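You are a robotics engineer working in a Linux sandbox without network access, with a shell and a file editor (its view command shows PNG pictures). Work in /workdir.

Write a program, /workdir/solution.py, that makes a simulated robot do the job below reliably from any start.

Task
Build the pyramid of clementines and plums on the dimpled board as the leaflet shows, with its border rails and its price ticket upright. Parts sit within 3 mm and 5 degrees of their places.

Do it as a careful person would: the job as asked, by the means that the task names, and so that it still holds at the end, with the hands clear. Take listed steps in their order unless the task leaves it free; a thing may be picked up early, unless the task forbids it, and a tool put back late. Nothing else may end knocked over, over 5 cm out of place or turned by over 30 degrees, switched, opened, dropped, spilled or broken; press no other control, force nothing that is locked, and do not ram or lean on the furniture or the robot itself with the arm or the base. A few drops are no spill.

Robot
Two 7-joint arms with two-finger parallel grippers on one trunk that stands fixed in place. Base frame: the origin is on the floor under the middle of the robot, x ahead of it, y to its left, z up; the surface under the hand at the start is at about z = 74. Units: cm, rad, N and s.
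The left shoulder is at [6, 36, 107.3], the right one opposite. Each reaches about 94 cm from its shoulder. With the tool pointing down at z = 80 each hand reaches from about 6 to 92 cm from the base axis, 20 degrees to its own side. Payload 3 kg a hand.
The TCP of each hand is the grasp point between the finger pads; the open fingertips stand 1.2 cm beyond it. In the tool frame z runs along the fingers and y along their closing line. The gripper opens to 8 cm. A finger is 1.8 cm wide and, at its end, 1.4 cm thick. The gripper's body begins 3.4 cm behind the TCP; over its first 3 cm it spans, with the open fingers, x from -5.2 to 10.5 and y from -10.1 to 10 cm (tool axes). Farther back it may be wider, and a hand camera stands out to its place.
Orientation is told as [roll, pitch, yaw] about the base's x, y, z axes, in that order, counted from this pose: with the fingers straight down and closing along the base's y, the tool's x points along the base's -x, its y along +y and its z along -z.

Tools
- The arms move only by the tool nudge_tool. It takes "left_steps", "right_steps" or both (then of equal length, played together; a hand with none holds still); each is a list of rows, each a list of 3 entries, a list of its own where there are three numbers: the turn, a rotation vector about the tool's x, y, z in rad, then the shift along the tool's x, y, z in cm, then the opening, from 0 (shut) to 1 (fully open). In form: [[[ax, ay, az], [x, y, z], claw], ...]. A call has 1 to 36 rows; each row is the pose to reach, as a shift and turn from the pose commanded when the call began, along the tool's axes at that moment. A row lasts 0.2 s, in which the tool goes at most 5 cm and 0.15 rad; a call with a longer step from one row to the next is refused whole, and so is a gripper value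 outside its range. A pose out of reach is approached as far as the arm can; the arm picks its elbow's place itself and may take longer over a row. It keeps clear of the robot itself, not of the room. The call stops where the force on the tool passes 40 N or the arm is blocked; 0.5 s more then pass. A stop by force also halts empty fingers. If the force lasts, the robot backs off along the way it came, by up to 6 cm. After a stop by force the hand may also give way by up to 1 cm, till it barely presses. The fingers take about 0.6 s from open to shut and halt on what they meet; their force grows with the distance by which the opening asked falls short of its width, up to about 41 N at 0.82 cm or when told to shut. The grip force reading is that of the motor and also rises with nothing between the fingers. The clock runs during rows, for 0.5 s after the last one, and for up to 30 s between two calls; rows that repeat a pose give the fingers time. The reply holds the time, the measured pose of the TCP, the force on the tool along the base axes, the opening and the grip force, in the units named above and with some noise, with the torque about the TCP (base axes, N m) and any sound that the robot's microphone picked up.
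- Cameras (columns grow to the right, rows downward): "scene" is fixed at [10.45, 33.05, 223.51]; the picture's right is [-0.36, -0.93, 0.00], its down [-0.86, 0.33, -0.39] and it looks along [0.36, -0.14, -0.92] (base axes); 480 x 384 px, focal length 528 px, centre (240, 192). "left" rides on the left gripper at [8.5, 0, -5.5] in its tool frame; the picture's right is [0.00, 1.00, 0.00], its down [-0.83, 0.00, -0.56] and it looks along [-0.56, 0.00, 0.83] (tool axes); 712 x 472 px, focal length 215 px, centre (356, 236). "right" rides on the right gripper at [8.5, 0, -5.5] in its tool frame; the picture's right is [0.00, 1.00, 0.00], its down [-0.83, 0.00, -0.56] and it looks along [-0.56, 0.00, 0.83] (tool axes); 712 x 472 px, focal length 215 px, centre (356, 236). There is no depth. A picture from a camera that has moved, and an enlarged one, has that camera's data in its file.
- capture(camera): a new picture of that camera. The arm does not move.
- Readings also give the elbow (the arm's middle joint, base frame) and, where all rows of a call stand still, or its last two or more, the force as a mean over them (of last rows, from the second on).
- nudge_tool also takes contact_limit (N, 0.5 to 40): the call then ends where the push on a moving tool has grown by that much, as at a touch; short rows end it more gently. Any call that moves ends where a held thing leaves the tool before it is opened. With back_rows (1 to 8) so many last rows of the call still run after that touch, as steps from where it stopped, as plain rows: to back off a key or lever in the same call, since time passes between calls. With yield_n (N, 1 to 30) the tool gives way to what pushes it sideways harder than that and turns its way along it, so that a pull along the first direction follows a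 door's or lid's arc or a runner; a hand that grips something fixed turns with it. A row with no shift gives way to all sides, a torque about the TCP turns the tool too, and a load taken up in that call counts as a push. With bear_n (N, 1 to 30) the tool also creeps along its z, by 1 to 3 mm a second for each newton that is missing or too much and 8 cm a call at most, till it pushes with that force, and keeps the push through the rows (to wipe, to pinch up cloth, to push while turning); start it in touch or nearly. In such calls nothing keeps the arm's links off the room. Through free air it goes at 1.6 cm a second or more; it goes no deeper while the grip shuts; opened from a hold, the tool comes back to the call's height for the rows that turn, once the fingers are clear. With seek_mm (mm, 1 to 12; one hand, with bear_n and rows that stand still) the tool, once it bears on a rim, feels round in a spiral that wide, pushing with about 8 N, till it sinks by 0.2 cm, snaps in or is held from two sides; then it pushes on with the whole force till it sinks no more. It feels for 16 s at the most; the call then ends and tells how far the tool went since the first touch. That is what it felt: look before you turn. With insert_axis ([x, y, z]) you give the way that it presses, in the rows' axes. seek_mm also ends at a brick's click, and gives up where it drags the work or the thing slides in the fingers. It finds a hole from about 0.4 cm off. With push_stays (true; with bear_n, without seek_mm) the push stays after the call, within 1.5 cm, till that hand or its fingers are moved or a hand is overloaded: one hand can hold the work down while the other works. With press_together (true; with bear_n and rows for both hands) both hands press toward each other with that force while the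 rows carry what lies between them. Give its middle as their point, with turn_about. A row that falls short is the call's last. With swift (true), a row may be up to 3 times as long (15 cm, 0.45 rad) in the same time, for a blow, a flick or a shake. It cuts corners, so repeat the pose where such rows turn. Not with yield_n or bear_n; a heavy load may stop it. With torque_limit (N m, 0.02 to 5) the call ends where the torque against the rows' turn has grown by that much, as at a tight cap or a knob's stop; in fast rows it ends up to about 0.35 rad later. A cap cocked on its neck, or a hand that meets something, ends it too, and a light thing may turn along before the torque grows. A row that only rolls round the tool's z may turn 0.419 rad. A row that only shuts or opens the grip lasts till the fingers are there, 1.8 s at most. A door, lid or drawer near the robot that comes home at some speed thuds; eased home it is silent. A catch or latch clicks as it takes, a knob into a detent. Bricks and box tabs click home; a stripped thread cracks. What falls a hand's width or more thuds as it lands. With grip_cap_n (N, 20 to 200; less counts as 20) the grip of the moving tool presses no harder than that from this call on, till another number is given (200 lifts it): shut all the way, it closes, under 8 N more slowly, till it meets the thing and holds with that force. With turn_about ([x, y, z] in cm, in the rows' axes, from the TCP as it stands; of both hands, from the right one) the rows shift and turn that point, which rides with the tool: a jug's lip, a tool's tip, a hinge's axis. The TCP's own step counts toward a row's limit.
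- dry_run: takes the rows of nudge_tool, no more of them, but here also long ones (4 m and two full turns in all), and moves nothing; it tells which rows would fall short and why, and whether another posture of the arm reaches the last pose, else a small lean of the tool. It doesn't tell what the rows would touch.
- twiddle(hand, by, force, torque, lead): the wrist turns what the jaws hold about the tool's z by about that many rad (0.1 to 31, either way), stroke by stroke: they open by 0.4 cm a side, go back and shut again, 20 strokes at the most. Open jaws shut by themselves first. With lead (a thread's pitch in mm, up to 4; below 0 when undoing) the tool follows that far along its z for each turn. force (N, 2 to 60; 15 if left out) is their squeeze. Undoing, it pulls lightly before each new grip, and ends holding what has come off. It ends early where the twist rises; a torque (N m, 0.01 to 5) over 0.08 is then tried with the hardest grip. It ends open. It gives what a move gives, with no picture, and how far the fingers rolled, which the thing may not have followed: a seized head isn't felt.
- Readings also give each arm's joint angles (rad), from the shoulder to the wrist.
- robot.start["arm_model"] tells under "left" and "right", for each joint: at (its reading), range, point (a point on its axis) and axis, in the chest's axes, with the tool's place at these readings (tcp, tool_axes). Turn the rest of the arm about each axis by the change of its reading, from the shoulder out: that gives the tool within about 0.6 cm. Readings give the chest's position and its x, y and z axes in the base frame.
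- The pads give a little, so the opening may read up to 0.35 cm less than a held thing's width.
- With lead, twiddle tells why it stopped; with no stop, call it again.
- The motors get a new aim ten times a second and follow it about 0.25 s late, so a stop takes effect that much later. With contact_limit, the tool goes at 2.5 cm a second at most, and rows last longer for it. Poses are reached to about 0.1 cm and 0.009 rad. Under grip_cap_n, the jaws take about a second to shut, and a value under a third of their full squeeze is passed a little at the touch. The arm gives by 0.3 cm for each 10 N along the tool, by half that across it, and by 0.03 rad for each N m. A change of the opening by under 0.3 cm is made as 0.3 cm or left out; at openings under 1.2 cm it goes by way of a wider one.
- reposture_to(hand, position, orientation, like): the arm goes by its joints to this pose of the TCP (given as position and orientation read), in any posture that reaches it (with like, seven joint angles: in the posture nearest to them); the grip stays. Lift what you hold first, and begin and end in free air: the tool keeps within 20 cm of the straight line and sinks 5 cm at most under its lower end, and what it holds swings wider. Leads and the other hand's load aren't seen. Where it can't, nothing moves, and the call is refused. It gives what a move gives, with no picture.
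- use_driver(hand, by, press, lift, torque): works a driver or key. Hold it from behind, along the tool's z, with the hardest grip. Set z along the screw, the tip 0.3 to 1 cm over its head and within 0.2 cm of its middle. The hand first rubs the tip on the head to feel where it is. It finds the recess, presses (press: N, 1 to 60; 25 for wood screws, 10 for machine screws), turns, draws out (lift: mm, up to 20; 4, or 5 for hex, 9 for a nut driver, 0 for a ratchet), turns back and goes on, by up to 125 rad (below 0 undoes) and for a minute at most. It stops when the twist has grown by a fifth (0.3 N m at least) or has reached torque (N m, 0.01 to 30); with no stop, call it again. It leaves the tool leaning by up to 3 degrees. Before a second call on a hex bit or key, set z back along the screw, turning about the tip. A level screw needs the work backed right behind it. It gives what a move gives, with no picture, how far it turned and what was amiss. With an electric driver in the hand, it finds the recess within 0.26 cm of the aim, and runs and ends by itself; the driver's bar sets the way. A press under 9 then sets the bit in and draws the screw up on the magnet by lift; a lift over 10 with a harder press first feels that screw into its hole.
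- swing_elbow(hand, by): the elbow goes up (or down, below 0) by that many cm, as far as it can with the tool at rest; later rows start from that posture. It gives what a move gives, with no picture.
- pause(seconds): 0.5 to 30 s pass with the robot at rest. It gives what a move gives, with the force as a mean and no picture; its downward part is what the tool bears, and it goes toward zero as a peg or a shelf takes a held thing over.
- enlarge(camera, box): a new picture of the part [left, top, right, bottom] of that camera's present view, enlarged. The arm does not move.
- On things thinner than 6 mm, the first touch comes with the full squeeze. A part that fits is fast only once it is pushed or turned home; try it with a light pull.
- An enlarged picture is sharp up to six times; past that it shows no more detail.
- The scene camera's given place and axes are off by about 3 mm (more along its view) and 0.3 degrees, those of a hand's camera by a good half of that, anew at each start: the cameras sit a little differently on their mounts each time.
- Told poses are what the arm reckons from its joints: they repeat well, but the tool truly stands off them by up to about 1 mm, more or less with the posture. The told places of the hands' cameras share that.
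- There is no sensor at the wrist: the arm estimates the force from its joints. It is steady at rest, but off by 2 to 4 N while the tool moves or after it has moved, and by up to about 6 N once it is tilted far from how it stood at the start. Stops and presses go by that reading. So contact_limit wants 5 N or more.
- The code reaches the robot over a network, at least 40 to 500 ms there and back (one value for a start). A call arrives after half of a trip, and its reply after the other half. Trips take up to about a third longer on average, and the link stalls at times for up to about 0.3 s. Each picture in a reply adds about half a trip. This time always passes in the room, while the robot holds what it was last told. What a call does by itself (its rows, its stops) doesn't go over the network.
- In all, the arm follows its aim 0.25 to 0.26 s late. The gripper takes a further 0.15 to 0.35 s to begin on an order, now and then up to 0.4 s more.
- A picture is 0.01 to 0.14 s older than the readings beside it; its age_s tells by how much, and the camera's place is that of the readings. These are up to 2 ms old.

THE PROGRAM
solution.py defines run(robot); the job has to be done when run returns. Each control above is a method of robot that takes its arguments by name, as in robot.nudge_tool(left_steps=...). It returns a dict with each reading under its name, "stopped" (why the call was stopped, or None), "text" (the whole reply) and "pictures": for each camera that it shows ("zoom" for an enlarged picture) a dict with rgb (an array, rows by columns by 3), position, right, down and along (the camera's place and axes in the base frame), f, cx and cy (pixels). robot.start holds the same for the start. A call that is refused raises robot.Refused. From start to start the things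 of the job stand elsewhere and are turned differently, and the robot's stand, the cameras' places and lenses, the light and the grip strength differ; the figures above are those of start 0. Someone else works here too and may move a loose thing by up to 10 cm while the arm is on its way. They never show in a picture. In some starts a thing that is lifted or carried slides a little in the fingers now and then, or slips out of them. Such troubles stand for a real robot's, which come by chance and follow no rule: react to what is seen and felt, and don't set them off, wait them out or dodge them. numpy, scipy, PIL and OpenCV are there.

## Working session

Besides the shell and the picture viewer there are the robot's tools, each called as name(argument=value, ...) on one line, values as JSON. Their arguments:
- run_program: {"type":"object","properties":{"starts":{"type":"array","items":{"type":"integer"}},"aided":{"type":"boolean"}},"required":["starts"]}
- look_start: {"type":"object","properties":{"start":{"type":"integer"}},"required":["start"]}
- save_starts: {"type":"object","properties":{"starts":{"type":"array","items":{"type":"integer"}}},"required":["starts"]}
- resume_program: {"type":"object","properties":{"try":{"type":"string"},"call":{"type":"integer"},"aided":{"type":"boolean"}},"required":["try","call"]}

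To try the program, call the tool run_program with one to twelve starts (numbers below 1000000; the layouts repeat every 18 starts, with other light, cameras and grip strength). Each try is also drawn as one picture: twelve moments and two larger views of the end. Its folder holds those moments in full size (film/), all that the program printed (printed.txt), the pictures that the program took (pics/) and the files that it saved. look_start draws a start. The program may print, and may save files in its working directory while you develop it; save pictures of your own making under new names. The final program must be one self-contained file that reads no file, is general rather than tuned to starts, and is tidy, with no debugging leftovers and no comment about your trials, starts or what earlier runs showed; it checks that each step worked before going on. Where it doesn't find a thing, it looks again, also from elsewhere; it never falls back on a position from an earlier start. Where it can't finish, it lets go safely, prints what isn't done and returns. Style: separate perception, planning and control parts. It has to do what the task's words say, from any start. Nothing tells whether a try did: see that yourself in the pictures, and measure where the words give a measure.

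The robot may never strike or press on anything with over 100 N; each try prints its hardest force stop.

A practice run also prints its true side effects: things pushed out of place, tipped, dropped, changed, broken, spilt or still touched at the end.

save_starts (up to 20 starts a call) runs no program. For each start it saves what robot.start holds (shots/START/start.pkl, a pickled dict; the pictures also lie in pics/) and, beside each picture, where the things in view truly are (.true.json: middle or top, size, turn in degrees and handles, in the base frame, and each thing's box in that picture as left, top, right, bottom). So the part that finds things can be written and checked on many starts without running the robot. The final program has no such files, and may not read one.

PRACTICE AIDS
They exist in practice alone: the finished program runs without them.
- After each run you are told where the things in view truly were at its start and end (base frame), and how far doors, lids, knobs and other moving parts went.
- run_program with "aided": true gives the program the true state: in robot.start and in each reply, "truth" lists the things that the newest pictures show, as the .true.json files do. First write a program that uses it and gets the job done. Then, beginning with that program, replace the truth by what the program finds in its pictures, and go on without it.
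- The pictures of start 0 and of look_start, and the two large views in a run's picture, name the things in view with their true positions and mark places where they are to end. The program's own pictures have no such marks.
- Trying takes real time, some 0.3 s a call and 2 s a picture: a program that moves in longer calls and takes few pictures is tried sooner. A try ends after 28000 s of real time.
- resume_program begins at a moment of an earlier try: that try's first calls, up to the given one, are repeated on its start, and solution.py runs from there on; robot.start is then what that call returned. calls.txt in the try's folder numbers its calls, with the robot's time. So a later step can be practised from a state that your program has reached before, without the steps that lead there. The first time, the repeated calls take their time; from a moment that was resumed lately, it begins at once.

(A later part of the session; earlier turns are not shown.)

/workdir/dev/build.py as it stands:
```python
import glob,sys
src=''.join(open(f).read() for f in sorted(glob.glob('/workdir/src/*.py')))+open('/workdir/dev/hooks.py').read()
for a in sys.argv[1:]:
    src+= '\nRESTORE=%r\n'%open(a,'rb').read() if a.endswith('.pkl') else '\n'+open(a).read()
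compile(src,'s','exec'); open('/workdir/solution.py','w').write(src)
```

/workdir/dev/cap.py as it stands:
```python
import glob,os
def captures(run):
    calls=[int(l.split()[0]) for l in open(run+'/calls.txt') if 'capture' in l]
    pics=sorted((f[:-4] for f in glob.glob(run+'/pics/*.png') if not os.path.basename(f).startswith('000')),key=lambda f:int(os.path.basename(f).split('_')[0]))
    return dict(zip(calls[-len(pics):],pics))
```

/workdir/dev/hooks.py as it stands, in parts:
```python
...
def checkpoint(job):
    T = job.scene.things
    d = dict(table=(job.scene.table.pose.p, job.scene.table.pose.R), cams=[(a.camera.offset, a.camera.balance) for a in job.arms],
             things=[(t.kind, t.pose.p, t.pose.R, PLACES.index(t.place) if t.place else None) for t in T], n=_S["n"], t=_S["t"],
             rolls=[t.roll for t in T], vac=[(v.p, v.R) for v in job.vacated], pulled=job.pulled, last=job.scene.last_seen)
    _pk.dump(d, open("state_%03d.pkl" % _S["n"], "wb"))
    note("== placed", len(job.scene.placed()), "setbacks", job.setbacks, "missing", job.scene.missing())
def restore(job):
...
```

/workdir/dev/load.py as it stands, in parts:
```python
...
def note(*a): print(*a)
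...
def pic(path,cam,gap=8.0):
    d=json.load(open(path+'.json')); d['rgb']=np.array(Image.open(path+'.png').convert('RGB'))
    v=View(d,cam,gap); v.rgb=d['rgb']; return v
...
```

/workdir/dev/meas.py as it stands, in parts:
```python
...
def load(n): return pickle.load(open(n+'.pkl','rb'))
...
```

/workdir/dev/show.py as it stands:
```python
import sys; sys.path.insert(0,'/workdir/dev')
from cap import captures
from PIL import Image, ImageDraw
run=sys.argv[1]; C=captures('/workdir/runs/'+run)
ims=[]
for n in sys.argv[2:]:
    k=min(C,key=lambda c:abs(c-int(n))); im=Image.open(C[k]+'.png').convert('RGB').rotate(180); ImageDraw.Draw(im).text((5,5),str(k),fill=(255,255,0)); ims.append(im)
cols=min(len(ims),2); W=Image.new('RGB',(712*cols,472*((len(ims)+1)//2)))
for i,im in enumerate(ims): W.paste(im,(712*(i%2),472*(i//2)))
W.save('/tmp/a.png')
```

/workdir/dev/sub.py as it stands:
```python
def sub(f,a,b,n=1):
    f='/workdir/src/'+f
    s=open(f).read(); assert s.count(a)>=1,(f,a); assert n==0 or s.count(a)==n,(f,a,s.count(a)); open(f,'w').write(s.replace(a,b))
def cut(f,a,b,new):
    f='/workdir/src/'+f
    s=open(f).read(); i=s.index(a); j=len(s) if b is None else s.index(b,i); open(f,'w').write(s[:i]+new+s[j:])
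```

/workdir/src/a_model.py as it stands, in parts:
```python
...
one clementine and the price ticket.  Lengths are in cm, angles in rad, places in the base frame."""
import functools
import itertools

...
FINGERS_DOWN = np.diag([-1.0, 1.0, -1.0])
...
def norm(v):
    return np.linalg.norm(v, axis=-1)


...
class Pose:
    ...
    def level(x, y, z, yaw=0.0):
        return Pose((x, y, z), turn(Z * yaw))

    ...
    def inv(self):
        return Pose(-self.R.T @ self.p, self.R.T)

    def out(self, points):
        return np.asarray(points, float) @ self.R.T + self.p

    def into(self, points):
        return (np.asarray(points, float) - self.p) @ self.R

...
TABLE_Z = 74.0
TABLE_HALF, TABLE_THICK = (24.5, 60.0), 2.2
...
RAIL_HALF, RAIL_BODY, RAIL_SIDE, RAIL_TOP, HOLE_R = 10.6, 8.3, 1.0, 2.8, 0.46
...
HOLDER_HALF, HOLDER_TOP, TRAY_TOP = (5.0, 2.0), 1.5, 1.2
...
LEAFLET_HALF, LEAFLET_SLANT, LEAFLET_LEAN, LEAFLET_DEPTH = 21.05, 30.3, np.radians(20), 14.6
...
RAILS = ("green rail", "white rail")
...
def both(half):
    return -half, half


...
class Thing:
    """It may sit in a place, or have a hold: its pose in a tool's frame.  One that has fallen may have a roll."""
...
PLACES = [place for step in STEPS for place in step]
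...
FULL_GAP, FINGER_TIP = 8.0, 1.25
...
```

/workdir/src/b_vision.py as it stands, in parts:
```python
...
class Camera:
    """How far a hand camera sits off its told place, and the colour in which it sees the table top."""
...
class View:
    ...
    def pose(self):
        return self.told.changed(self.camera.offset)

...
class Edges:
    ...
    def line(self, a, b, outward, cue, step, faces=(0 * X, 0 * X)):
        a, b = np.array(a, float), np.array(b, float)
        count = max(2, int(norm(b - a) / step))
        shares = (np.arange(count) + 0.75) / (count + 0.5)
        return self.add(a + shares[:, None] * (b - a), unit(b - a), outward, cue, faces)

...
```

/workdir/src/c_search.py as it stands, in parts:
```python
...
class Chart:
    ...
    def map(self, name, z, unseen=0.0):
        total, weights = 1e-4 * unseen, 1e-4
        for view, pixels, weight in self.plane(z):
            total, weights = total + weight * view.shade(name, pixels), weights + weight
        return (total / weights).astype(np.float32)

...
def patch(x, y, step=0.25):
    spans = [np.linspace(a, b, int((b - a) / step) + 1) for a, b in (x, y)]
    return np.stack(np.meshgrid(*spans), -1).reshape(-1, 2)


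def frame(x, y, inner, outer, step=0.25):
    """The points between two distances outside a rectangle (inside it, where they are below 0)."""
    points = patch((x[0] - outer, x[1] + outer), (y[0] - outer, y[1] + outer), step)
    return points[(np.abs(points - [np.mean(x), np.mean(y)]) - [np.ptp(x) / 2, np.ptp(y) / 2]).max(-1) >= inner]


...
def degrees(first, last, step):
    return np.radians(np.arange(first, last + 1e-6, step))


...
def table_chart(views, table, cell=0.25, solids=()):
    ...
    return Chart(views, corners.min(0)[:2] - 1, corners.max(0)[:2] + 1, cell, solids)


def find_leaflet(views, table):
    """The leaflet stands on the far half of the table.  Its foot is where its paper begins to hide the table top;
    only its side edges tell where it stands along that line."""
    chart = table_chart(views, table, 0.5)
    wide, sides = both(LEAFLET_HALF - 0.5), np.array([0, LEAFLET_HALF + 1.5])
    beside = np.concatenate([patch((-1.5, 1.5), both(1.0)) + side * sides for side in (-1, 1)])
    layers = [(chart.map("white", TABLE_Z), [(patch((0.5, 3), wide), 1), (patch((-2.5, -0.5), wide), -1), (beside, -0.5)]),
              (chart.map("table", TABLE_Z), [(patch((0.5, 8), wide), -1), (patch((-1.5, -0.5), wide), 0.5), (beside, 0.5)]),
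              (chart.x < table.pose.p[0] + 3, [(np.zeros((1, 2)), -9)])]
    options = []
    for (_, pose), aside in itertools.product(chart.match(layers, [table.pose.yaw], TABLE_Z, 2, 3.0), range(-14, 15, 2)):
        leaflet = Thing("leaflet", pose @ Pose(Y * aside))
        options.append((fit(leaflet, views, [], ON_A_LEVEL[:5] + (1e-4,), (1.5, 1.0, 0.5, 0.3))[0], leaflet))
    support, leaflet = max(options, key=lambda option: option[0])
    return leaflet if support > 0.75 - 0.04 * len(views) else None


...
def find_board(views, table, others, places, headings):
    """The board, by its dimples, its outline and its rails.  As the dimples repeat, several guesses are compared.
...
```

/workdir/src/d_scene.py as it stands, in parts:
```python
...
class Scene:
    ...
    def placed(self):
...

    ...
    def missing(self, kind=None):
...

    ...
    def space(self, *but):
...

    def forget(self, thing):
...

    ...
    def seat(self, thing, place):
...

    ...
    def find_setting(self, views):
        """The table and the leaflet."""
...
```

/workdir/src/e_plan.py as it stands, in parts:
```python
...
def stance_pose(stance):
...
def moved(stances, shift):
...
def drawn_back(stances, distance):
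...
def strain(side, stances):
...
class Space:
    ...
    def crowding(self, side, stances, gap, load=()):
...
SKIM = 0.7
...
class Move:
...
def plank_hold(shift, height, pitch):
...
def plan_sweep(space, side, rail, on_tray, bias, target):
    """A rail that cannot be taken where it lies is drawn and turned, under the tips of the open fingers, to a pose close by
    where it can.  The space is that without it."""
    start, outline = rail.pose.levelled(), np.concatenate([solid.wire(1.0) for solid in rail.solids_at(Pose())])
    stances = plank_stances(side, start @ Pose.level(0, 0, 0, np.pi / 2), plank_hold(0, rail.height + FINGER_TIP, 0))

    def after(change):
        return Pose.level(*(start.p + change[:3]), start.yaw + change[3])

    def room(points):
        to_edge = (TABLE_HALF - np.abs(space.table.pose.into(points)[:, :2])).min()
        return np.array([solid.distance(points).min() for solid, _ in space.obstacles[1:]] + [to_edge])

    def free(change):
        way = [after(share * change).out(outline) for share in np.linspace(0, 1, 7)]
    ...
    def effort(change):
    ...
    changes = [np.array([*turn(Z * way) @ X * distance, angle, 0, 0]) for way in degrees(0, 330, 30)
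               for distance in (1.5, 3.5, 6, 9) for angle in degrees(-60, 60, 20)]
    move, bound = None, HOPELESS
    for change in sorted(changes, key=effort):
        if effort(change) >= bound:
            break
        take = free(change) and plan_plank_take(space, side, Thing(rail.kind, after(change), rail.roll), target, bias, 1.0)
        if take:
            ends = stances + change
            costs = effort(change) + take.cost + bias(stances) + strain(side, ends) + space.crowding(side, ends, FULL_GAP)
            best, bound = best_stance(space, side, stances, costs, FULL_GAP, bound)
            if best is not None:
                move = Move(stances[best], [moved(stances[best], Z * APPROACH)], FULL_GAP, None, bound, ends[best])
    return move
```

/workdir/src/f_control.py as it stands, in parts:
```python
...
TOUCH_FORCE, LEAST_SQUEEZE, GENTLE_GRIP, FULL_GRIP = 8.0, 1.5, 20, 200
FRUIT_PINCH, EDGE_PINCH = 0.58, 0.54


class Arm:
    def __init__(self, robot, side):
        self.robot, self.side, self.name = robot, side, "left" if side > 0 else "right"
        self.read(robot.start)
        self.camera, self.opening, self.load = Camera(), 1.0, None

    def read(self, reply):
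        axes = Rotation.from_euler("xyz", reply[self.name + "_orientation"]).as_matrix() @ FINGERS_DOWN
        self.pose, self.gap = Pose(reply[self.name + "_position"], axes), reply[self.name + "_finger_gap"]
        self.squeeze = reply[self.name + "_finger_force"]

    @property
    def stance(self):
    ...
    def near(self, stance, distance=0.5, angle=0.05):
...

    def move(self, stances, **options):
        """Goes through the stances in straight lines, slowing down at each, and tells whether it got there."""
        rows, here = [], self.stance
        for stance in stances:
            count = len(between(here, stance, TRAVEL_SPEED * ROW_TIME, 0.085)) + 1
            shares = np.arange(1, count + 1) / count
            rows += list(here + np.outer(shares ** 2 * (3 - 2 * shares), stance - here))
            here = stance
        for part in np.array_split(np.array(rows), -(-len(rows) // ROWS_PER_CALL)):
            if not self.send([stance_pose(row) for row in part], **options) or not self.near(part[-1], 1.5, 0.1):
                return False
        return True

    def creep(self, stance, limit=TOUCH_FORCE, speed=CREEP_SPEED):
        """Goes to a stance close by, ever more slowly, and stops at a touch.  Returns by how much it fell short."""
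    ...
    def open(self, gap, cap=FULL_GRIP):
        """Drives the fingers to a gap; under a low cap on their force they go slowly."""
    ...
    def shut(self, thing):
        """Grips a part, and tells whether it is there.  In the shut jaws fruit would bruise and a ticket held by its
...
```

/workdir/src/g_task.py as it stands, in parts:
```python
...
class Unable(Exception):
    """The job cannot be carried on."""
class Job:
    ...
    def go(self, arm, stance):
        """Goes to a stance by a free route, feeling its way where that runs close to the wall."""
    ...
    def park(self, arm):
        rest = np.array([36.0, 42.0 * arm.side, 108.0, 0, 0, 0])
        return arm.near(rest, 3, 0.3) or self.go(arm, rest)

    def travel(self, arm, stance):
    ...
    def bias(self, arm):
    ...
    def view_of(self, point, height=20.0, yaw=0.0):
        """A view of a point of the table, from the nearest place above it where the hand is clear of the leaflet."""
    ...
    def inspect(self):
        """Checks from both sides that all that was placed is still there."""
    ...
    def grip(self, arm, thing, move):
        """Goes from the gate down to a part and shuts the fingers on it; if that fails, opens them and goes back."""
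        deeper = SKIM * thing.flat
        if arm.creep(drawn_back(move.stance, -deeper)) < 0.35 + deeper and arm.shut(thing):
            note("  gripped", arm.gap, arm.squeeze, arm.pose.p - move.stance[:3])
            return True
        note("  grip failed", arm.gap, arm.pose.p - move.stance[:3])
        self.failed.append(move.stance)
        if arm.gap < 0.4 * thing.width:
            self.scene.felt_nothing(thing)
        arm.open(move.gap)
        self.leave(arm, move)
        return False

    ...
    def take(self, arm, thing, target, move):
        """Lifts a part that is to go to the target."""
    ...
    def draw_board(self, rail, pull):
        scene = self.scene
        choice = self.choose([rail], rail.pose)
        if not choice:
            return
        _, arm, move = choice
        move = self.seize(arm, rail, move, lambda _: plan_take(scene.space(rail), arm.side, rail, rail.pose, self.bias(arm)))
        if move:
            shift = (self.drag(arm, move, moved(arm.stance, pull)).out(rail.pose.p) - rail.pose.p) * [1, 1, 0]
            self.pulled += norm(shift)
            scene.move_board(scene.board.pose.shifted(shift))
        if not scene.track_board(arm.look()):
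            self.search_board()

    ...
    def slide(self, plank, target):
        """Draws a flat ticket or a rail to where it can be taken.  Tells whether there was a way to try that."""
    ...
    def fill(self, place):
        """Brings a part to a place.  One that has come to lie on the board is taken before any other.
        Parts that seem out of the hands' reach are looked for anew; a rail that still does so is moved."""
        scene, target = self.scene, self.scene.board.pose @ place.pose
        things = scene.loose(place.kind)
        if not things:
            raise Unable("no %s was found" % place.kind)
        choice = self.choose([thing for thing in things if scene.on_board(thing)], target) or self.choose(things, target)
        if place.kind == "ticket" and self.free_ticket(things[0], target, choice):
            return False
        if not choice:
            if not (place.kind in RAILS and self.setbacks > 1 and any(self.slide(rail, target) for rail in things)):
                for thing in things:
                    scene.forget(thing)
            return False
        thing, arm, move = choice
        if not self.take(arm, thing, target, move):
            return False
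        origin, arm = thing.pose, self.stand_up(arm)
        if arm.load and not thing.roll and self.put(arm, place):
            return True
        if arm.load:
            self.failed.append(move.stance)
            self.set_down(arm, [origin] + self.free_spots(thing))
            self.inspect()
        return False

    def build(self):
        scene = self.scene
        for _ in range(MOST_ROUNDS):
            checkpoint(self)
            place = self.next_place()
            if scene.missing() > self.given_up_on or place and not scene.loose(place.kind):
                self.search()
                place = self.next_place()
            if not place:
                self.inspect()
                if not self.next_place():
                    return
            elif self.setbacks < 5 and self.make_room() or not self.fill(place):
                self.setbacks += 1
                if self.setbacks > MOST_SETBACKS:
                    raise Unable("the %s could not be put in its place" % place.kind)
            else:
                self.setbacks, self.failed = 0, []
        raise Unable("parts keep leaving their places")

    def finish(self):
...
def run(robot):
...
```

```bash
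cd /workdir && cat dev/sub.py && python3 - <<'E'
exec(open('dev/sub.py').read())
sub('src/c_search.py','''    """The leaflet stands on the far half of the table.  Its foot is where its paper begins to hide the table top;
    only its side edges tell where it stands along that line."""
    chart = table_chart(views, table, 0.5)
''','''    """The leaflet and its prop stand on the far half of the table.  Its foot is where its paper begins to hide the table
    top; only its side edges tell where it stands along that line."""
    chart = table_chart(views, table, 0.5)
    depth = table.pose.into(np.dstack([chart.x, chart.y, 0 * chart.x]))[..., 0]
''')
sub('src/c_search.py','''              (chart.x < table.pose.p[0] + 3, [(np.zeros((1, 2)), -9)])]
''','''              (chart.map("light", TABLE_Z), [(patch((0.5, 2), wide), 1), (patch((-2, -0.5), wide), -1)]),
              ((depth < 3) | (depth > TABLE_HALF[0] - LEAFLET_DEPTH + 3), [(np.zeros((1, 2)), -9)])]
''')
sub('src/f_control.py','''        self.camera, self.opening, self.load = Camera(), 1.0, None
''','''        self.camera, self.opening, self.load, self.first_joints = Camera(), 1.0, None, self.joints
''')
sub('src/f_control.py','''        self.squeeze = reply[self.name + "_finger_force"]
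''','''        self.squeeze, self.joints = reply[self.name + "_finger_force"], np.array(reply[self.name + "_joint angles"])
''')
sub('src/f_control.py','''    def move(self, stances, **options):
''','''    def unwind(self):
        """In the course of its moves the arm may swing its elbow round, which costs it reach.  In free air, this gives
        it a posture like its first one again."""
        if np.abs(self.joints - self.first_joints)[[2, 4]].max() > MOST_WINDING:
            orientation = Rotation.from_matrix(self.pose.R @ FINGERS_DOWN).as_euler("xyz")
            note("  unwind", self.name, self.joints)
            with contextlib.suppress(self.robot.Refused):
                self.read(self.robot.reposture_to(hand=self.name, position=self.pose.p.tolist(),
                                                  orientation=orientation.tolist(), like=self.first_joints.tolist()))

    def move(self, stances, **options):
''')
sub('src/f_control.py','''FRUIT_PINCH, EDGE_PINCH = 0.58, 0.54
''','''FRUIT_PINCH, EDGE_PINCH = 0.58, 0.54
MOST_WINDING = 0.5
''')
sub('src/a_model.py','import functools\n','import contextlib\nimport functools\n')
sub('src/g_task.py','''        return arm.near(rest, 3, 0.3) or self.go(arm, rest)
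''','''        if not (arm.near(rest, 3, 0.3) or self.go(arm, rest)):
            return False
        arm.unwind()
        return True
''')
sub('src/g_task.py','''                    raise Unable("the %s could not be put in its place" % place.kind)
''','''                    raise Unable("the %s could not be put in its place" % place.kind)
                if len(self.failed) > 1:
                    for arm in self.arms:
                        self.park(arm)
''')
sub('src/g_task.py','''        """Goes from the gate down to a part and shuts the fingers on it; if that fails, opens them and goes back."""
        deeper = SKIM * thing.flat
        if arm.creep(drawn_back(move.stance, -deeper)) < 0.35 + deeper and arm.shut(thing):
''','''        """Goes from the gate down to a part and shuts the fingers on it; if that fails, opens them and goes back.
        Where a fingertip comes down on a tray beside a rail, the rail is taken just above that."""
        deeper = SKIM * thing.flat
        short = arm.creep(drawn_back(move.stance, -deeper)) - deeper
        if thing.kind in RAILS and short > 0.2 and arm.pose.p[2] - FINGER_TIP < TABLE_Z + TRAY_TOP + 0.2:
            note("  on a tray", short, arm.pose.p)
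            arm.move([np.array([*move.stance[:2], TABLE_Z + TRAY_TOP + FINGER_TIP + 0.1, *move.stance[3:]])])
            short, move.hold = 0, arm.pose.inv() @ stance_pose(move.stance) @ move.hold
        if short < 0.35 and arm.shut(thing):
''')
cut('src/g_task.py','''        if not choice:
            if not (place.kind in RAILS''','''        thing, arm, move = choice
''','''        if place.kind in RAILS and (len(self.failed) > 2 or not choice and self.setbacks > 1):
            if any(self.slide(rail, target) for rail in (choice[:1] if choice else things)):
                return False
        if not choice:
            for thing in things:
                scene.forget(thing)
            return False
''')
sub('src/g_task.py','''a rail that still does so is moved."""''','''a rail that still does so, or is not got hold of, is moved."""''')
sub('src/e_plan.py','''    def after(change):
        return Pose.level(*(start.p + change[:3]), start.yaw + change[3])
''','''    beside = np.insert(frame(both(RAIL_BODY), both(rail.width / 2), 0, 2.5, 0.5), 2, 0, axis=1)

    def after(change):
        return Pose.level(*(start.p + change[:3]), start.yaw + change[3])
''')
sub('src/e_plan.py','''0))

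    beside =''','''0))
    beside =''')
sub('src/e_plan.py','''            ends = stances + change
            costs = effort(change) + take.cost + bias(stances) + strain(side, ends) + space.crowding(side, ends, FULL_GAP)
''','''            ends, later = stances + change, take.cost + 8 * on_tray(after(change).out(beside))
            costs = effort(change) + later + bias(stances) + strain(side, ends) + space.crowding(side, ends, FULL_GAP)
''')
sub('dev/hooks.py','''"missing", job.scene.missing())''','''"missing", job.scene.missing(), "q", *[a.joints[[0, 2, 4]].round(1) for a in job.arms])''')
E
grep -n "def fill" -A22 src/g_task.py
cat > dev/t_set2.py <<'E'
exec(open('/workdir/dev/load.py').read())
import sys,re,os; sys.path.insert(0,'/workdir/dev')
from cap import captures
from multiprocessing import Pool
def one(run):
    try:
        C=captures(run); cams={'left':Camera(),'right':Camera()}
        first=sorted(C.items())[:2]
        if [n for n,p in first]!=[2,4]: return
        V=[pic(p,cams['left' if 'left' in p else 'right']) for n,p in first]
        if abs(V[0].tool.p[2]-112)>1: return
    except Exception: return
    global fit
    sup=[]; _fit=fit
    def f(t,*a,**k):
        r=_fit(t,*a,**k); sup.append((round(r[0],2),t.pose.p.copy())); return r
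    fit=f
    s=Scene(); ok=s.find_setting(V); fit=_fit
    best=max(sup[1:],key=lambda o:o[0]) if sup[1:] else (0,np.zeros(3))
    second=max([o[0] for o in sup[1:] if norm(o[1]-best[1])>1.0],default=0)
    return os.path.basename(run),int(run.split('start')[1])%18,ok,s.table and s.table.pose.into(best[1])[:2],sup[0][0] if sup else None,best[0],second
runs={}
for r in sorted(glob.glob('/workdir/runs/0*')):
    if os.path.exists(r+'/pics/002_left.png'): runs[r.split('start')[1]]=r
for r in Pool(2).imap(one,sorted(runs.values())):
    if r: print(*r,flush=True)
E
timeout 550 python3 dev/t_set2.py > /tmp/set2.txt; wc -l /tmp/set2.txt; sort -k2,2n /tmp/set2.txt
```

```text
def sub(f,a,b,n=1):
    f='/workdir/src/'+f
    s=open(f).read(); assert s.count(a)>=1,(f,a); assert n==0 or s.count(a)==n,(f,a,s.count(a)); open(f,'w').write(s.replace(a,b))
def cut(f,a,b,new):
    f='/workdir/src/'+f
    s=open(f).read(); i=s.index(a); j=len(s) if b is None else s.index(b,i); open(f,'w').write(s[:i]+new+s[j:])
466:    def fill(self, place):
467-        """Brings a part to a place.  One that has come to lie on the board is taken before any other.
468-        Parts that seem out of the hands' reach are looked for anew; a rail that still does so is moved."""
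469-        scene, target = self.scene, self.scene.board.pose @ place.pose
470-        things = scene.loose(place.kind)
471-        if not things:
472-            raise Unable("no %s was found" % place.kind)
473-        choice = self.choose([thing for thing in things if scene.on_board(thing)], target) or self.choose(things, target)
474-        if place.kind == "ticket" and self.free_ticket(things[0], target, choice):
475-            return False
476-        if not choice:
477-            if not (place.kind in RAILS and self.setbacks > 1 and any(self.slide(rail, target) for rail in things)):
478-                for thing in things:
479-                    scene.forget(thing)
480-            return False
481-        thing, arm, move = choice
482-        if not self.take(arm, thing, target, move):
483-            return False
484-        origin, arm = thing.pose, self.stand_up(arm)
485-        if arm.load and not thing.roll and self.put(arm, place):
486-            return True
487-        if arm.load:
488-            self.failed.append(move.stance)
101 /tmp/set2.txt
028_start36 0 False [ 24.28 -47.45] 0.91 0.6 0.53
040_start306 0 True [9.33 0.43] 0.79 0.91 0.64
056_start324 0 True [ 9.47 -0.02] 0.99 0.98 0.55
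061_start0 0 True [ 9.69 -0.1 ] 0.59 0.99 0.58
063_start342 0 True [9.76 0.14] 0.76 0.99 0.55
024_start19 1 True [8.71 5.43] 0.85 0.8 0.58
026_start37 1 True [8.51 5.21] 0.96 0.9 0.74
034_start55 1 True [8.71 5.07] 0.68 0.94 0.71
040_start307 1 True [7.97 4.77] 0.97 0.81 0.75
056_start325 1 True [8.08 4.9 ] 0.9 0.84 0.56
063_start343 1 True [8.51 5.63] 0.78 0.86 0.68
024_start20 2 True [ 9.49 -0.04] 0.93 0.78 0.56
034_start56 2 True [ 9.33 -0.18] 0.97 0.97 0.58
040_start308 2 True [9.64 0.14] 0.95 0.89 0.44
057_start326 2 True [ 9.53 -0.07] 0.98 0.95 0.53
058_start38 2 True [9.14 0.55] 0.61 0.77 0.57
061_start2 2 True [ 9.6  -0.03] 0.93 0.75 0.55
063_start344 2 True [ 9.46 -0.32] 0.9 0.97 0.55
019_start3 3 True [ 9.59 -0.28] 0.76 0.95 0.57
028_start39 3 True [9.18 0.06] 0.84 0.75 0.54
040_start309 3 False [22.45  2.57] 0.95 0.42 0.41
056_start327 3 True [ 9.49 -0.1 ] 0.97 0.97 0.63
057_start57 3 True [9.71 0.18] 0.99 0.82 0.55
063_start345 3 True [ 9.82 -0.13] 0.71 0.83 0.61
024_start22 4 True [9.63 0.04] 0.96 0.73 0.62
028_start40 4 True [9.44 0.47] 0.98 0.91 0.6
040_start310 4 True [ 9.38 -0.05] 0.97 0.98 0.59
056_start328 4 True [ 9.6  -0.31] 0.97 0.97 0.61
063_start346 4 True [ 9.56 -0.01] 0.99 0.99 0.58
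026_start23 5 True [ 9.44 -0.18] 0.96 0.96 0.58
028_start41 5 True [ 9.63 -0.21] 0.98 0.96 0.62
040_start311 5 False [24.51 18.17] 0.97 0.55 0.38
057_start329 5 True [9.61 0.08] 0.69 0.84 0.46
061_start5 5 True [ 9.7  -0.88] 0.95 0.95 0.53
063_start347 5 False [23.92 17.55] 0.75 0.46 0.39
024_start24 6 True [ 9.84 -0.08] 0.99 0.92 0.54
028_start42 6 True [9.64 0.25] 0.72 0.97 0.57
041_start312 6 False [10.78  0.33] 0.49 0.63 0.39
056_start330 6 True [9.61 0.05] 0.85 0.97 0.58
063_start348 6 True [10.27  0.04] 0.97 0.77 0.57
024_start25 7 True [ 9.07 -0.12] 0.96 0.81 0.57
028_start43 7 True [ 9.11 -0.01] 0.98 0.82 0.53
041_start313 7 True [ 9.6 -0.3] 0.68 0.85 0.58
058_start331 7 True [9.6  0.32] 0.72 0.85 0.56
061_start7 7 True [9.09 0.2 ] 0.89 0.95 0.51
063_start349 7 True [ 9.17 -0.07] 0.96 0.75 0.56
024_start26 8 True [10.09  2.87] 0.98 0.89 0.59
034_start62 8 True [10.02  2.92] 0.9 0.98 0.62
041_start314 8 True [10.44  3.08] 0.51 0.86 0.63
057_start44 8 True [10.21  2.81] 0.95 0.76 0.61
058_start332 8 True [9.82 2.68] 0.52 0.8 0.39
063_start350 8 True [9.88 2.67] 0.95 0.9 0.6
015_start9 9 True [9.46 0.53] 0.89 0.97 0.57
026_start27 9 True [9.73 0.16] 0.71 0.73 0.53
034_start45 9 True [ 9.29 -0.56] 0.68 0.88 0.54
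041_start315 9 True [9.48 0.13] 0.89 0.97 0.58
058_start333 9 True [9.28 0.22] 0.97 0.87 0.44
063_start351 9 True [ 9.49 -0.27] 0.69 0.89 0.59
024_start28 10 True [9.44 0.82] 0.92 0.8 0.56
034_start46 10 True [ 9.27 -0.1 ] 0.73 0.98 0.51
041_start316 10 True [ 9.18 -0.12] 0.96 0.97 0.53
058_start334 10 True [9.21 0.05] 0.77 0.81 0.39
061_start10 10 True [9.34 0.02] 0.99 0.98 0.52
063_start352 10 True [ 9.56 -0.07] 0.95 0.98 0.57
024_start29 11 True [ 9.38 -0.  ] 0.99 0.99 0.6
041_start317 11 True [ 9.33 -0.18] 0.99 0.99 0.49
057_start47 11 True [ 9.29 -0.02] 0.97 0.8 0.52
058_start335 11 True [ 9.44 -0.1 ] 0.99 0.99 0.6
015_start12 12 True [ 9.39 -0.01] 0.9 0.98 0.63
028_start30 12 True [ 9.48 -0.12] 0.81 0.75 0.66
040_start300 12 True [ 9.59 -0.15] 0.95 0.98 0.56
041_start318 12 True [8.97 0.16] 0.77 0.81 0.49
057_start48 12 True [ 9.04 -0.22] 0.98 0.79 0.66
059_start336 12 True [8.9  0.09] 0.83 0.79 0.57
026_start31 13 True [ 9.22 -0.09] 0.9 0.86 0.58
034_start49 13 True [ 9.28 -0.2 ] 0.99 1.0 0.56
040_start301 13 True [ 9.5  -0.03] 0.75 0.91 0.46
041_start319 13 True [9.36 0.37] 0.98 0.87 0.61
058_start337 13 True [ 9.49 -0.12] 0.8 0.97 0.65
061_start13 13 True [ 9.07 -0.07] 0.92 1.0 0.64
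026_start32 14 True [9.47 0.11] 0.99 0.99 0.63
034_start50 14 True [ 9.   -0.46] 0.71 0.8 0.55
040_start302 14 True [9.59 0.38] 1.0 0.99 0.59
041_start320 14 True [9.24 0.04] 0.97 1.0 0.63
058_start338 14 True [ 9.48 -0.08] 0.68 0.92 0.61
026_start33 15 True [ 9.08 -0.07] 0.94 0.97 0.68
034_start51 15 True [9.38 0.05] 0.95 0.98 0.68
040_start303 15 True [ 9.14 -0.  ] 0.86 0.98 0.67
058_start321 15 True [9.45 0.  ] 0.95 0.96 0.65
058_start339 15 True [ 9.47 -0.09] 0.93 0.99 0.72
026_start34 16 True [ 9.11 -0.1 ] 0.97 0.89 0.56
028_start52 16 True [ 9.44 -0.1 ] 0.98 0.98 0.64
040_start304 16 True [9.5  0.09] 0.94 0.96 0.46
041_start322 16 True [ 9.6  -0.12] 0.88 0.99 0.63
058_start340 16 True [9.2  0.25] 0.97 0.84 0.54
015_start17 17 True [9.4  0.31] 0.92 0.9 0.6
028_start35 17 True [9.62 0.31] 0.61 0.84 0.47
034_start53 17 True [ 9.28 -0.12] 0.97 1.0 0.64
040_start305 17 True [9.23 0.03] 0.97 0.99 0.62
041_start323 17 True [ 9.03 -0.2 ] 0.9 0.82 0.61
063_start341 17 True [ 9.38 -0.14] 0.97 0.99 0.61Traceback (most recent call last):
  File "<stdin>", line 2, in <module>
  File "<string>", line 3, in sub
FileNotFoundError: [Errno 2] No such file or directory: '/workdir/src/src/c_search.py'
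```

```bash
cd /workdir && cp /tmp/set2.txt /tmp/set2_base.txt && python3 - <<'E'
exec(open('dev/sub.py').read())
sub('c_search.py','''    """The leaflet stands on the far half of the table.  Its foot is where its paper begins to hide the table top;
    only its side edges tell where it stands along that line."""
    chart = table_chart(views, table, 0.5)
''','''    """The leaflet and its prop stand on the far half of the table.  Its foot is where its paper begins to hide the table
    top; only its side edges tell where it stands along that line."""
    chart = table_chart(views, table, 0.5)
    depth = table.pose.into(np.dstack([chart.x, chart.y, 0 * chart.x]))[..., 0]
''')
sub('c_search.py','''              (chart.x < table.pose.p[0] + 3, [(np.zeros((1, 2)), -9)])]
''','''              (chart.map("light", TABLE_Z), [(patch((0.5, 2), wide), 1), (patch((-2, -0.5), wide), -1)]),
              ((depth < 3) | (depth > TABLE_HALF[0] - LEAFLET_DEPTH + 3), [(np.zeros((1, 2)), -9)])]
''')
sub('f_control.py','''        self.camera, self.opening, self.load = Camera(), 1.0, None
''','''        self.camera, self.opening, self.load, self.first_joints = Camera(), 1.0, None, self.joints
''')
sub('f_control.py','''        self.squeeze = reply[self.name + "_finger_force"]
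''','''        self.squeeze, self.joints = reply[self.name + "_finger_force"], np.array(reply[self.name + "_joint angles"])
''')
sub('f_control.py','''    def move(self, stances, **options):
''','''    def unwind(self):
        """In the course of its moves the arm may swing its elbow round, which costs it reach.  In free air, this gives
        it a posture like its first one again."""
        if np.abs(self.joints - self.first_joints)[[2, 4]].max() > MOST_WINDING:
            orientation = Rotation.from_matrix(self.pose.R @ FINGERS_DOWN).as_euler("xyz")
            note("  unwind", self.name, self.joints)
            with contextlib.suppress(self.robot.Refused):
                self.read(self.robot.reposture_to(hand=self.name, position=self.pose.p.tolist(),
                                                  orientation=orientation.tolist(), like=self.first_joints.tolist()))

    def move(self, stances, **options):
''')
sub('f_control.py','''FRUIT_PINCH, EDGE_PINCH = 0.58, 0.54
''','''FRUIT_PINCH, EDGE_PINCH = 0.58, 0.54
MOST_WINDING = 0.5
''')
sub('a_model.py','import functools\n','import contextlib\nimport functools\n')
sub('g_task.py','''        return arm.near(rest, 3, 0.3) or self.go(arm, rest)
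''','''        if not (arm.near(rest, 3, 0.3) or self.go(arm, rest)):
            return False
        arm.unwind()
        return True
''')
sub('g_task.py','''                    raise Unable("the %s could not be put in its place" % place.kind)
''','''                    raise Unable("the %s could not be put in its place" % place.kind)
                if len(self.failed) > 1:
                    for arm in self.arms:
                        self.park(arm)
''')
sub('g_task.py','''        """Goes from the gate down to a part and shuts the fingers on it; if that fails, opens them and goes back."""
        deeper = SKIM * thing.flat
        if arm.creep(drawn_back(move.stance, -deeper)) < 0.35 + deeper and arm.shut(thing):
''','''        """Goes from the gate down to a part and shuts the fingers on it; if that fails, opens them and goes back.
        Where a fingertip comes down on a tray beside a rail, the rail is taken just above that."""
        deeper = SKIM * thing.flat
        short = arm.creep(drawn_back(move.stance, -deeper)) - deeper
        if thing.kind in RAILS and short > 0.2 and arm.pose.p[2] - FINGER_TIP < TABLE_Z + TRAY_TOP + 0.2:
            note("  on a tray", short, arm.pose.p)
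            arm.move([np.array([*move.stance[:2], TABLE_Z + TRAY_TOP + FINGER_TIP + 0.1, *move.stance[3:]])])
            short, move.hold = 0, arm.pose.inv() @ stance_pose(move.stance) @ move.hold
        if short < 0.35 and arm.shut(thing):
''')
cut('g_task.py','''        if not choice:
            if not (place.kind in RAILS''','''        thing, arm, move = choice
''','''        if place.kind in RAILS and (len(self.failed) > 2 or not choice and self.setbacks > 1):
            if any(self.slide(rail, target) for rail in (choice[:1] if choice else things)):
                return False
        if not choice:
            for thing in things:
                scene.forget(thing)
            return False
''')
sub('g_task.py','''a rail that still does so is moved."""''','''a rail that still does so, or is not got hold of, is moved."""''')
sub('e_plan.py','''plank_hold(0, rail.height + FINGER_TIP, 0))
''','''plank_hold(0, rail.height + FINGER_TIP, 0))
    beside = np.insert(frame(both(RAIL_BODY), both(rail.width / 2), 0, 2.5, 0.5), 2, 0, axis=1)
''')
sub('e_plan.py','''            ends = stances + change
            costs = effort(change) + take.cost + bias(stances) + strain(side, ends) + space.crowding(side, ends, FULL_GAP)
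''','''            ends, later = stances + change, take.cost + 8 * on_tray(after(change).out(beside))
            costs = effort(change) + later + bias(stances) + strain(side, ends) + space.crowding(side, ends, FULL_GAP)
''')
sub('../dev/hooks.py','''"missing", job.scene.missing())''','''"missing", job.scene.missing(), "q", *[a.joints[[0, 2, 4]].round(1) for a in job.arms])''')
print('ok')
E
timeout 560 python3 dev/t_set2.py > /tmp/set2.txt; wc -l /tmp/set2.txt; diff <(sort -k2,2n /tmp/set2_base.txt) <(sort -k2,2n /tmp/set2.txt) | grep '^>' ; grep False /tmp/set2.txt
```

```text
ok
101 /tmp/set2.txt
> 028_start36 0 True [ 9.22 -1.65] 0.91 0.8 0.53
> 061_start0 0 True [ 9.69 -0.1 ] 0.59 0.99 0.57
> 063_start342 0 True [9.76 0.14] 0.76 0.99 0.61
> 024_start19 1 True [8.71 5.43] 0.85 0.8 0.59
> 034_start56 2 True [ 9.33 -0.18] 0.97 0.97 0.53
> 057_start326 2 True [ 9.53 -0.07] 0.98 0.95 0.52
> 058_start38 2 True [9.15 0.54] 0.61 0.74 0.57
> 063_start344 2 True [ 9.46 -0.32] 0.9 0.97 0.58
> 019_start3 3 True [ 9.59 -0.28] 0.76 0.95 0.58
> 040_start309 3 True [9.74 0.05] 0.95 0.76 0.53
> 063_start345 3 True [ 9.82 -0.13] 0.71 0.83 0.62
> 063_start346 4 True [ 9.56 -0.01] 0.99 0.99 0.63
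> 026_start23 5 True [ 9.43 -0.18] 0.96 0.96 0.51
> 040_start311 5 True [ 9.51 -0.16] 0.97 0.95 0.61
> 057_start329 5 True [9.61 0.08] 0.69 0.84 0.45
> 061_start5 5 True [ 9.7  -0.88] 0.95 0.95 0.54
> 063_start347 5 True [ 9.1  -0.73] 0.75 0.83 0.51
> 041_start313 7 True [ 9.6 -0.3] 0.68 0.85 0.59
> 058_start331 7 True [9.59 0.32] 0.72 0.85 0.56
> 041_start314 8 True [10.44  3.08] 0.51 0.86 0.61
> 058_start332 8 True [9.82 2.67] 0.52 0.8 0.47
> 063_start350 8 True [9.87 2.67] 0.95 0.9 0.63
> 015_start9 9 True [9.46 0.53] 0.89 0.97 0.58
> 058_start333 9 True [9.28 0.22] 0.97 0.87 0.54
> 063_start351 9 True [ 9.49 -0.27] 0.69 0.89 0.61
> 024_start29 11 True [ 9.38 -0.  ] 0.99 0.99 0.59
> 041_start317 11 True [ 9.33 -0.18] 0.99 0.99 0.55
> 058_start335 11 True [ 9.44 -0.1 ] 0.99 0.99 0.57
> 057_start48 12 True [ 9.04 -0.22] 0.98 0.79 0.65
> 026_start31 13 True [9.04 0.03] 0.9 1.0 0.58
> 026_start33 15 True [ 9.08 -0.07] 0.94 0.98 0.67
> 058_start339 15 True [ 9.47 -0.09] 0.93 0.99 0.73
> 058_start340 16 True [9.3  0.26] 0.97 0.88 0.54
> 028_start35 17 True [9.62 0.31] 0.61 0.83 0.47
041_start312 6 False [10.78  0.33] 0.49 0.63 0.39
```

```bash
cd /workdir && cat > dev/x8.py <<'E'
_survey, _fb = Job.survey, Scene.find_board
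def _find_board(self, view):
    if self.board:
        return _fb(self, view)
    support, pose = find_board([view], self.table, self.things, PLACES[:3], degrees(0, 270, 90))
    note("  first board", support, pose.p, np.degrees(pose.yaw))
    self.board = Thing("board", pose); self.things.append(self.board)
    for place in PLACES[:3]:
        self.things.append(Thing(place.kind, pose)); self.seat(self.things[-1], place)
    return True
Scene.find_board = _find_board
def _survey2(self):
    for arm in self.arms:
        arm.opening = arm.gap / 8
        arm.move([moved(arm.stance, 8 * Z)]); arm.open(8.0)
        arm.first_joints = np.array(arm.robot.start["arm_model"][arm.name]["at"])
    _survey(self)
    self.scene.inspect([self.view_of(self.scene.board.pose.p)])
    note([(t.kind, t.place.pose.p) for t in self.scene.placed()])
    self.scene.last_seen = np.array([52.5, -25, 75.])
Job.survey = _survey2
_np = Job.next_place
def _next(self):
    p = _np(self)
    if p.kind == "clementine": raise Unable("test over")
    return p
Job.next_place = _next
E
python3 dev/build.py dev/x8.py && python3 dev/show.py 063_start349 112
```

```text
(no output)
```

resume_program(try="063_start349", call=115)

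```text
start 349: the program ran to its end; ended at 444 s after 77 calls; force stops 0; side effects: none; picture: runs/066_start349/film.png
truly, at the start (base frame, cm): dimpled display board middle [47.0, -2.5, 76.7], turned -95.0 degrees; green border rail middle [36.4, -30.3, 75.4], turned -91.0 degrees; green border rail middle [41.8, -28.9, 75.4], turned -82.0 degrees; white border rail middle [47.7, -31.1, 75.4], turned -87.0 degrees; white border rail middle [53.1, -29.2, 75.4], turned -84.0 degrees; clementine middle [34.1, 19.1, 76.4], turned 123.0 degrees; clementine middle [42.0, 34.4, 77.1], turned -160.0 degrees; clementine middle [32.3, 36.7, 76.4], turned 117.0 degrees; clementine middle [42.0, 20.8, 77.1], turned 13.0 degrees; clementine middle [74.0, 30.8, 76.4], turned -20.0 degrees; clementine middle [53.6, 51.0, 76.4], turned -107.0 degrees; clementine middle [34.5, 44.7, 76.4], turned 48.0 degrees; clementine middle [48.8, 20.8, 77.1], turned -74.0 degrees; clementine middle [41.8, 50.2, 76.4], turned -157.0 degrees; clementine middle [73.1, 43.7, 76.4], turned 46.0 degrees; plum middle [60.3, -19.9, 77.1], turned 145.0 degrees
truly, at the end (base frame, cm): dimpled display board middle [42.2, -2.6, 76.7], turned -95.0 degrees; green border rail middle [52.9, -3.6, 77.6], turned 85.0 degrees; green border rail middle [34.1, -2.0, 77.6], turned 85.0 degrees; white border rail middle [42.7, -12.0, 77.6], turned -5.0 degrees; white border rail middle [44.3, 6.6, 77.6], turned -5.0 degrees; clementine middle [34.1, 19.1, 76.4], turned 123.0 degrees; clementine middle [42.0, 34.4, 77.1], turned -160.0 degrees; clementine middle [32.3, 36.7, 76.4], turned 117.0 degrees; clementine middle [42.0, 20.8, 77.1], turned 13.0 degrees; clementine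 middle [74.0, 30.8, 76.4], turned -20.0 degrees; clementine middle [53.6, 51.0, 76.4], turned -107.0 degrees; clementine middle [34.5, 44.7, 76.4], turned 48.0 degrees; clementine middle [48.8, 20.8, 77.1], turned -74.0 degrees; clementine middle [41.8, 50.2, 76.4], turned -157.0 degrees; clementine middle [73.1, 43.7, 76.4], turned 46.0 degrees; plum middle [60.3, -19.8, 77.1], turned 144.0 degrees
Not finished: test over.  Still to be placed: clementine, clementine, clementine, clementine, clemen
SUMMARY 77 calls 444 s
```

```bash
cd /workdir && cut -c1-220 runs/066_start349/log.txt
```

```text
[11 271]   guesses [0.84, 0.66, 0.49, 0.45]
[14 282]   guesses [0.86, 0.74, 0.5, 0.49]
[14 282]   first board 0.86 [46.37 -2.62 74.  ] 84.91
[21 306] calibrated [ 0.14 -0.15  0.08] [ 0.   -0.02 -0.04] [46.34 -2.64 74.  ]
[28 326] calibrated [-0.06  0.04  0.13] [ 0.06 -0.04  0.01] [46.45 -2.77 74.  ]
[28 326] found [('clementine', [53.7, 51.1, 76.2], 0), ('clementine', [41.8, 50.3, 76.4], 0), ('clementine', [34.5, 44.7, 76.4], 0)]
[28 326]   upright 1.68 0.69 0.52
[28 326]   sits white rail 0.09 0.0 0.13 0.25
[28 326] survey [54.85  0.95 74.  ] [64.29  0.7  74.  ] [46.45 -2.77 74.  ] 84.83 missing 1
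[30 340]   sits green rail 0.73 1.0 0.33 0.11
[30 340]   sits white rail 1.0 1.0 0.07 0.16
[30 340] [('green rail', array([ 0. , -9.4,  2.2])), ('green rail', array([0. , 9.4, 2.2])), ('white rail', array([-9.4,  0. ,  2.2]))]
[30 340] == placed 3 setbacks 0 missing 1 q [-0.8  0.5  0.4] [-1.4  2.1  0.4]
[32 343] found [('white rail', [52.8, -25.6, 74.0], 1)]
[32 343] pull [-2.8  0.  -0. ]
[32 343]  seize green rail [36.87 -3.28 78.65] yaw 84 lean [0. 0.] gap 4.0 hold [-1.5   0.    2.45] cost 0.76
[38 359]   gripped 1.95 40.5 [-0.04  0.06  0.06]
[42 364] == placed 3 setbacks 1 missing 0 q [-0.8  0.5  0.4] [-1.4  2.3  0.5]
[42 364]  seize white rail [ 53.96 -32.    76.1 ] yaw 100 lean [0. 0.] gap 4.8 hold [-6.5  0.   2.1] cost 1.31
[46 371]   loose white rail 1.0 True [-0.06 -0.09  0.  ]
[47 375]    ! right changed by as much as was asked; the commanded pose now lies [] off [0.1  0.   0.31] F [1.0, 1.4, 1.2] gap 4.84
[48 375]   on a tray 0.32 [ 53.97 -32.09  76.41]
[50 380]   gripped 2.73 39.8 [-0.1   0.03  0.39]
[52 381]   held 0.96 [-0.01  0.06 -0.04] [-0.   -0.15 -0.57]
[52 381]  hand over 1 0 [44.23  0.74 98.74] yaw 0 lean [  0. -45.] gap 5.3 hold [-1.77  0.    2.45] cost -1.00
[59 401]   gripped 2.03 39.7 [ 0.    0.01 -0.08]
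[61 406]  put [9.4 0.  2.2] [42.64  6.62 78.73] yaw -5 lean [0. 0.] gap 2.7 hold [-1.77  0.    2.45] cost 0.30
[63 415]   unwind right [-2.42  1.11  2.4   2.7  -0.65  1.45  0.42]
[66 423]   held 0.95 [-0.34  0.02  0.22] [ 0.   -0.17 -0.11]
[66 423]  put [9.4 0.  2.2] [42.81  6.78 78.49] yaw -4 lean [-0.  0.] gap 2.7 hold [-1.43  0.02  2.23] cost 0.01
[68 424]   held 0.93 [-0.01  0.01 -0.02] [ 0.   -0.06  0.  ]
[71 432]   held 0.98 [0.   0.   0.02] [ 0.   -0.12 -0.  ]
[71 432]   seated [-0.03  0.01  0.01] 0.14
[74 435]   sits white rail 0.99 1.0 0.14 0.64
[74 435] == placed 4 setbacks 0 missing 0 q [ 0.1  0.5 -0.3] [-0.2  0.   0. ]
Not finished: test over.  Still to be placed: clementine, clementine, clementine, clementine, clementine, clementine, clementine, clementine, clementine, plum, plum, plum, plum, clementine, ticket.
```

```bash
cd /workdir && python3 dev/final.py && python3 dev/build.py
```

```text
unused: ['run']
unused local probes {'step'}
2312 lines; over 130: [(2243, 131)]
```

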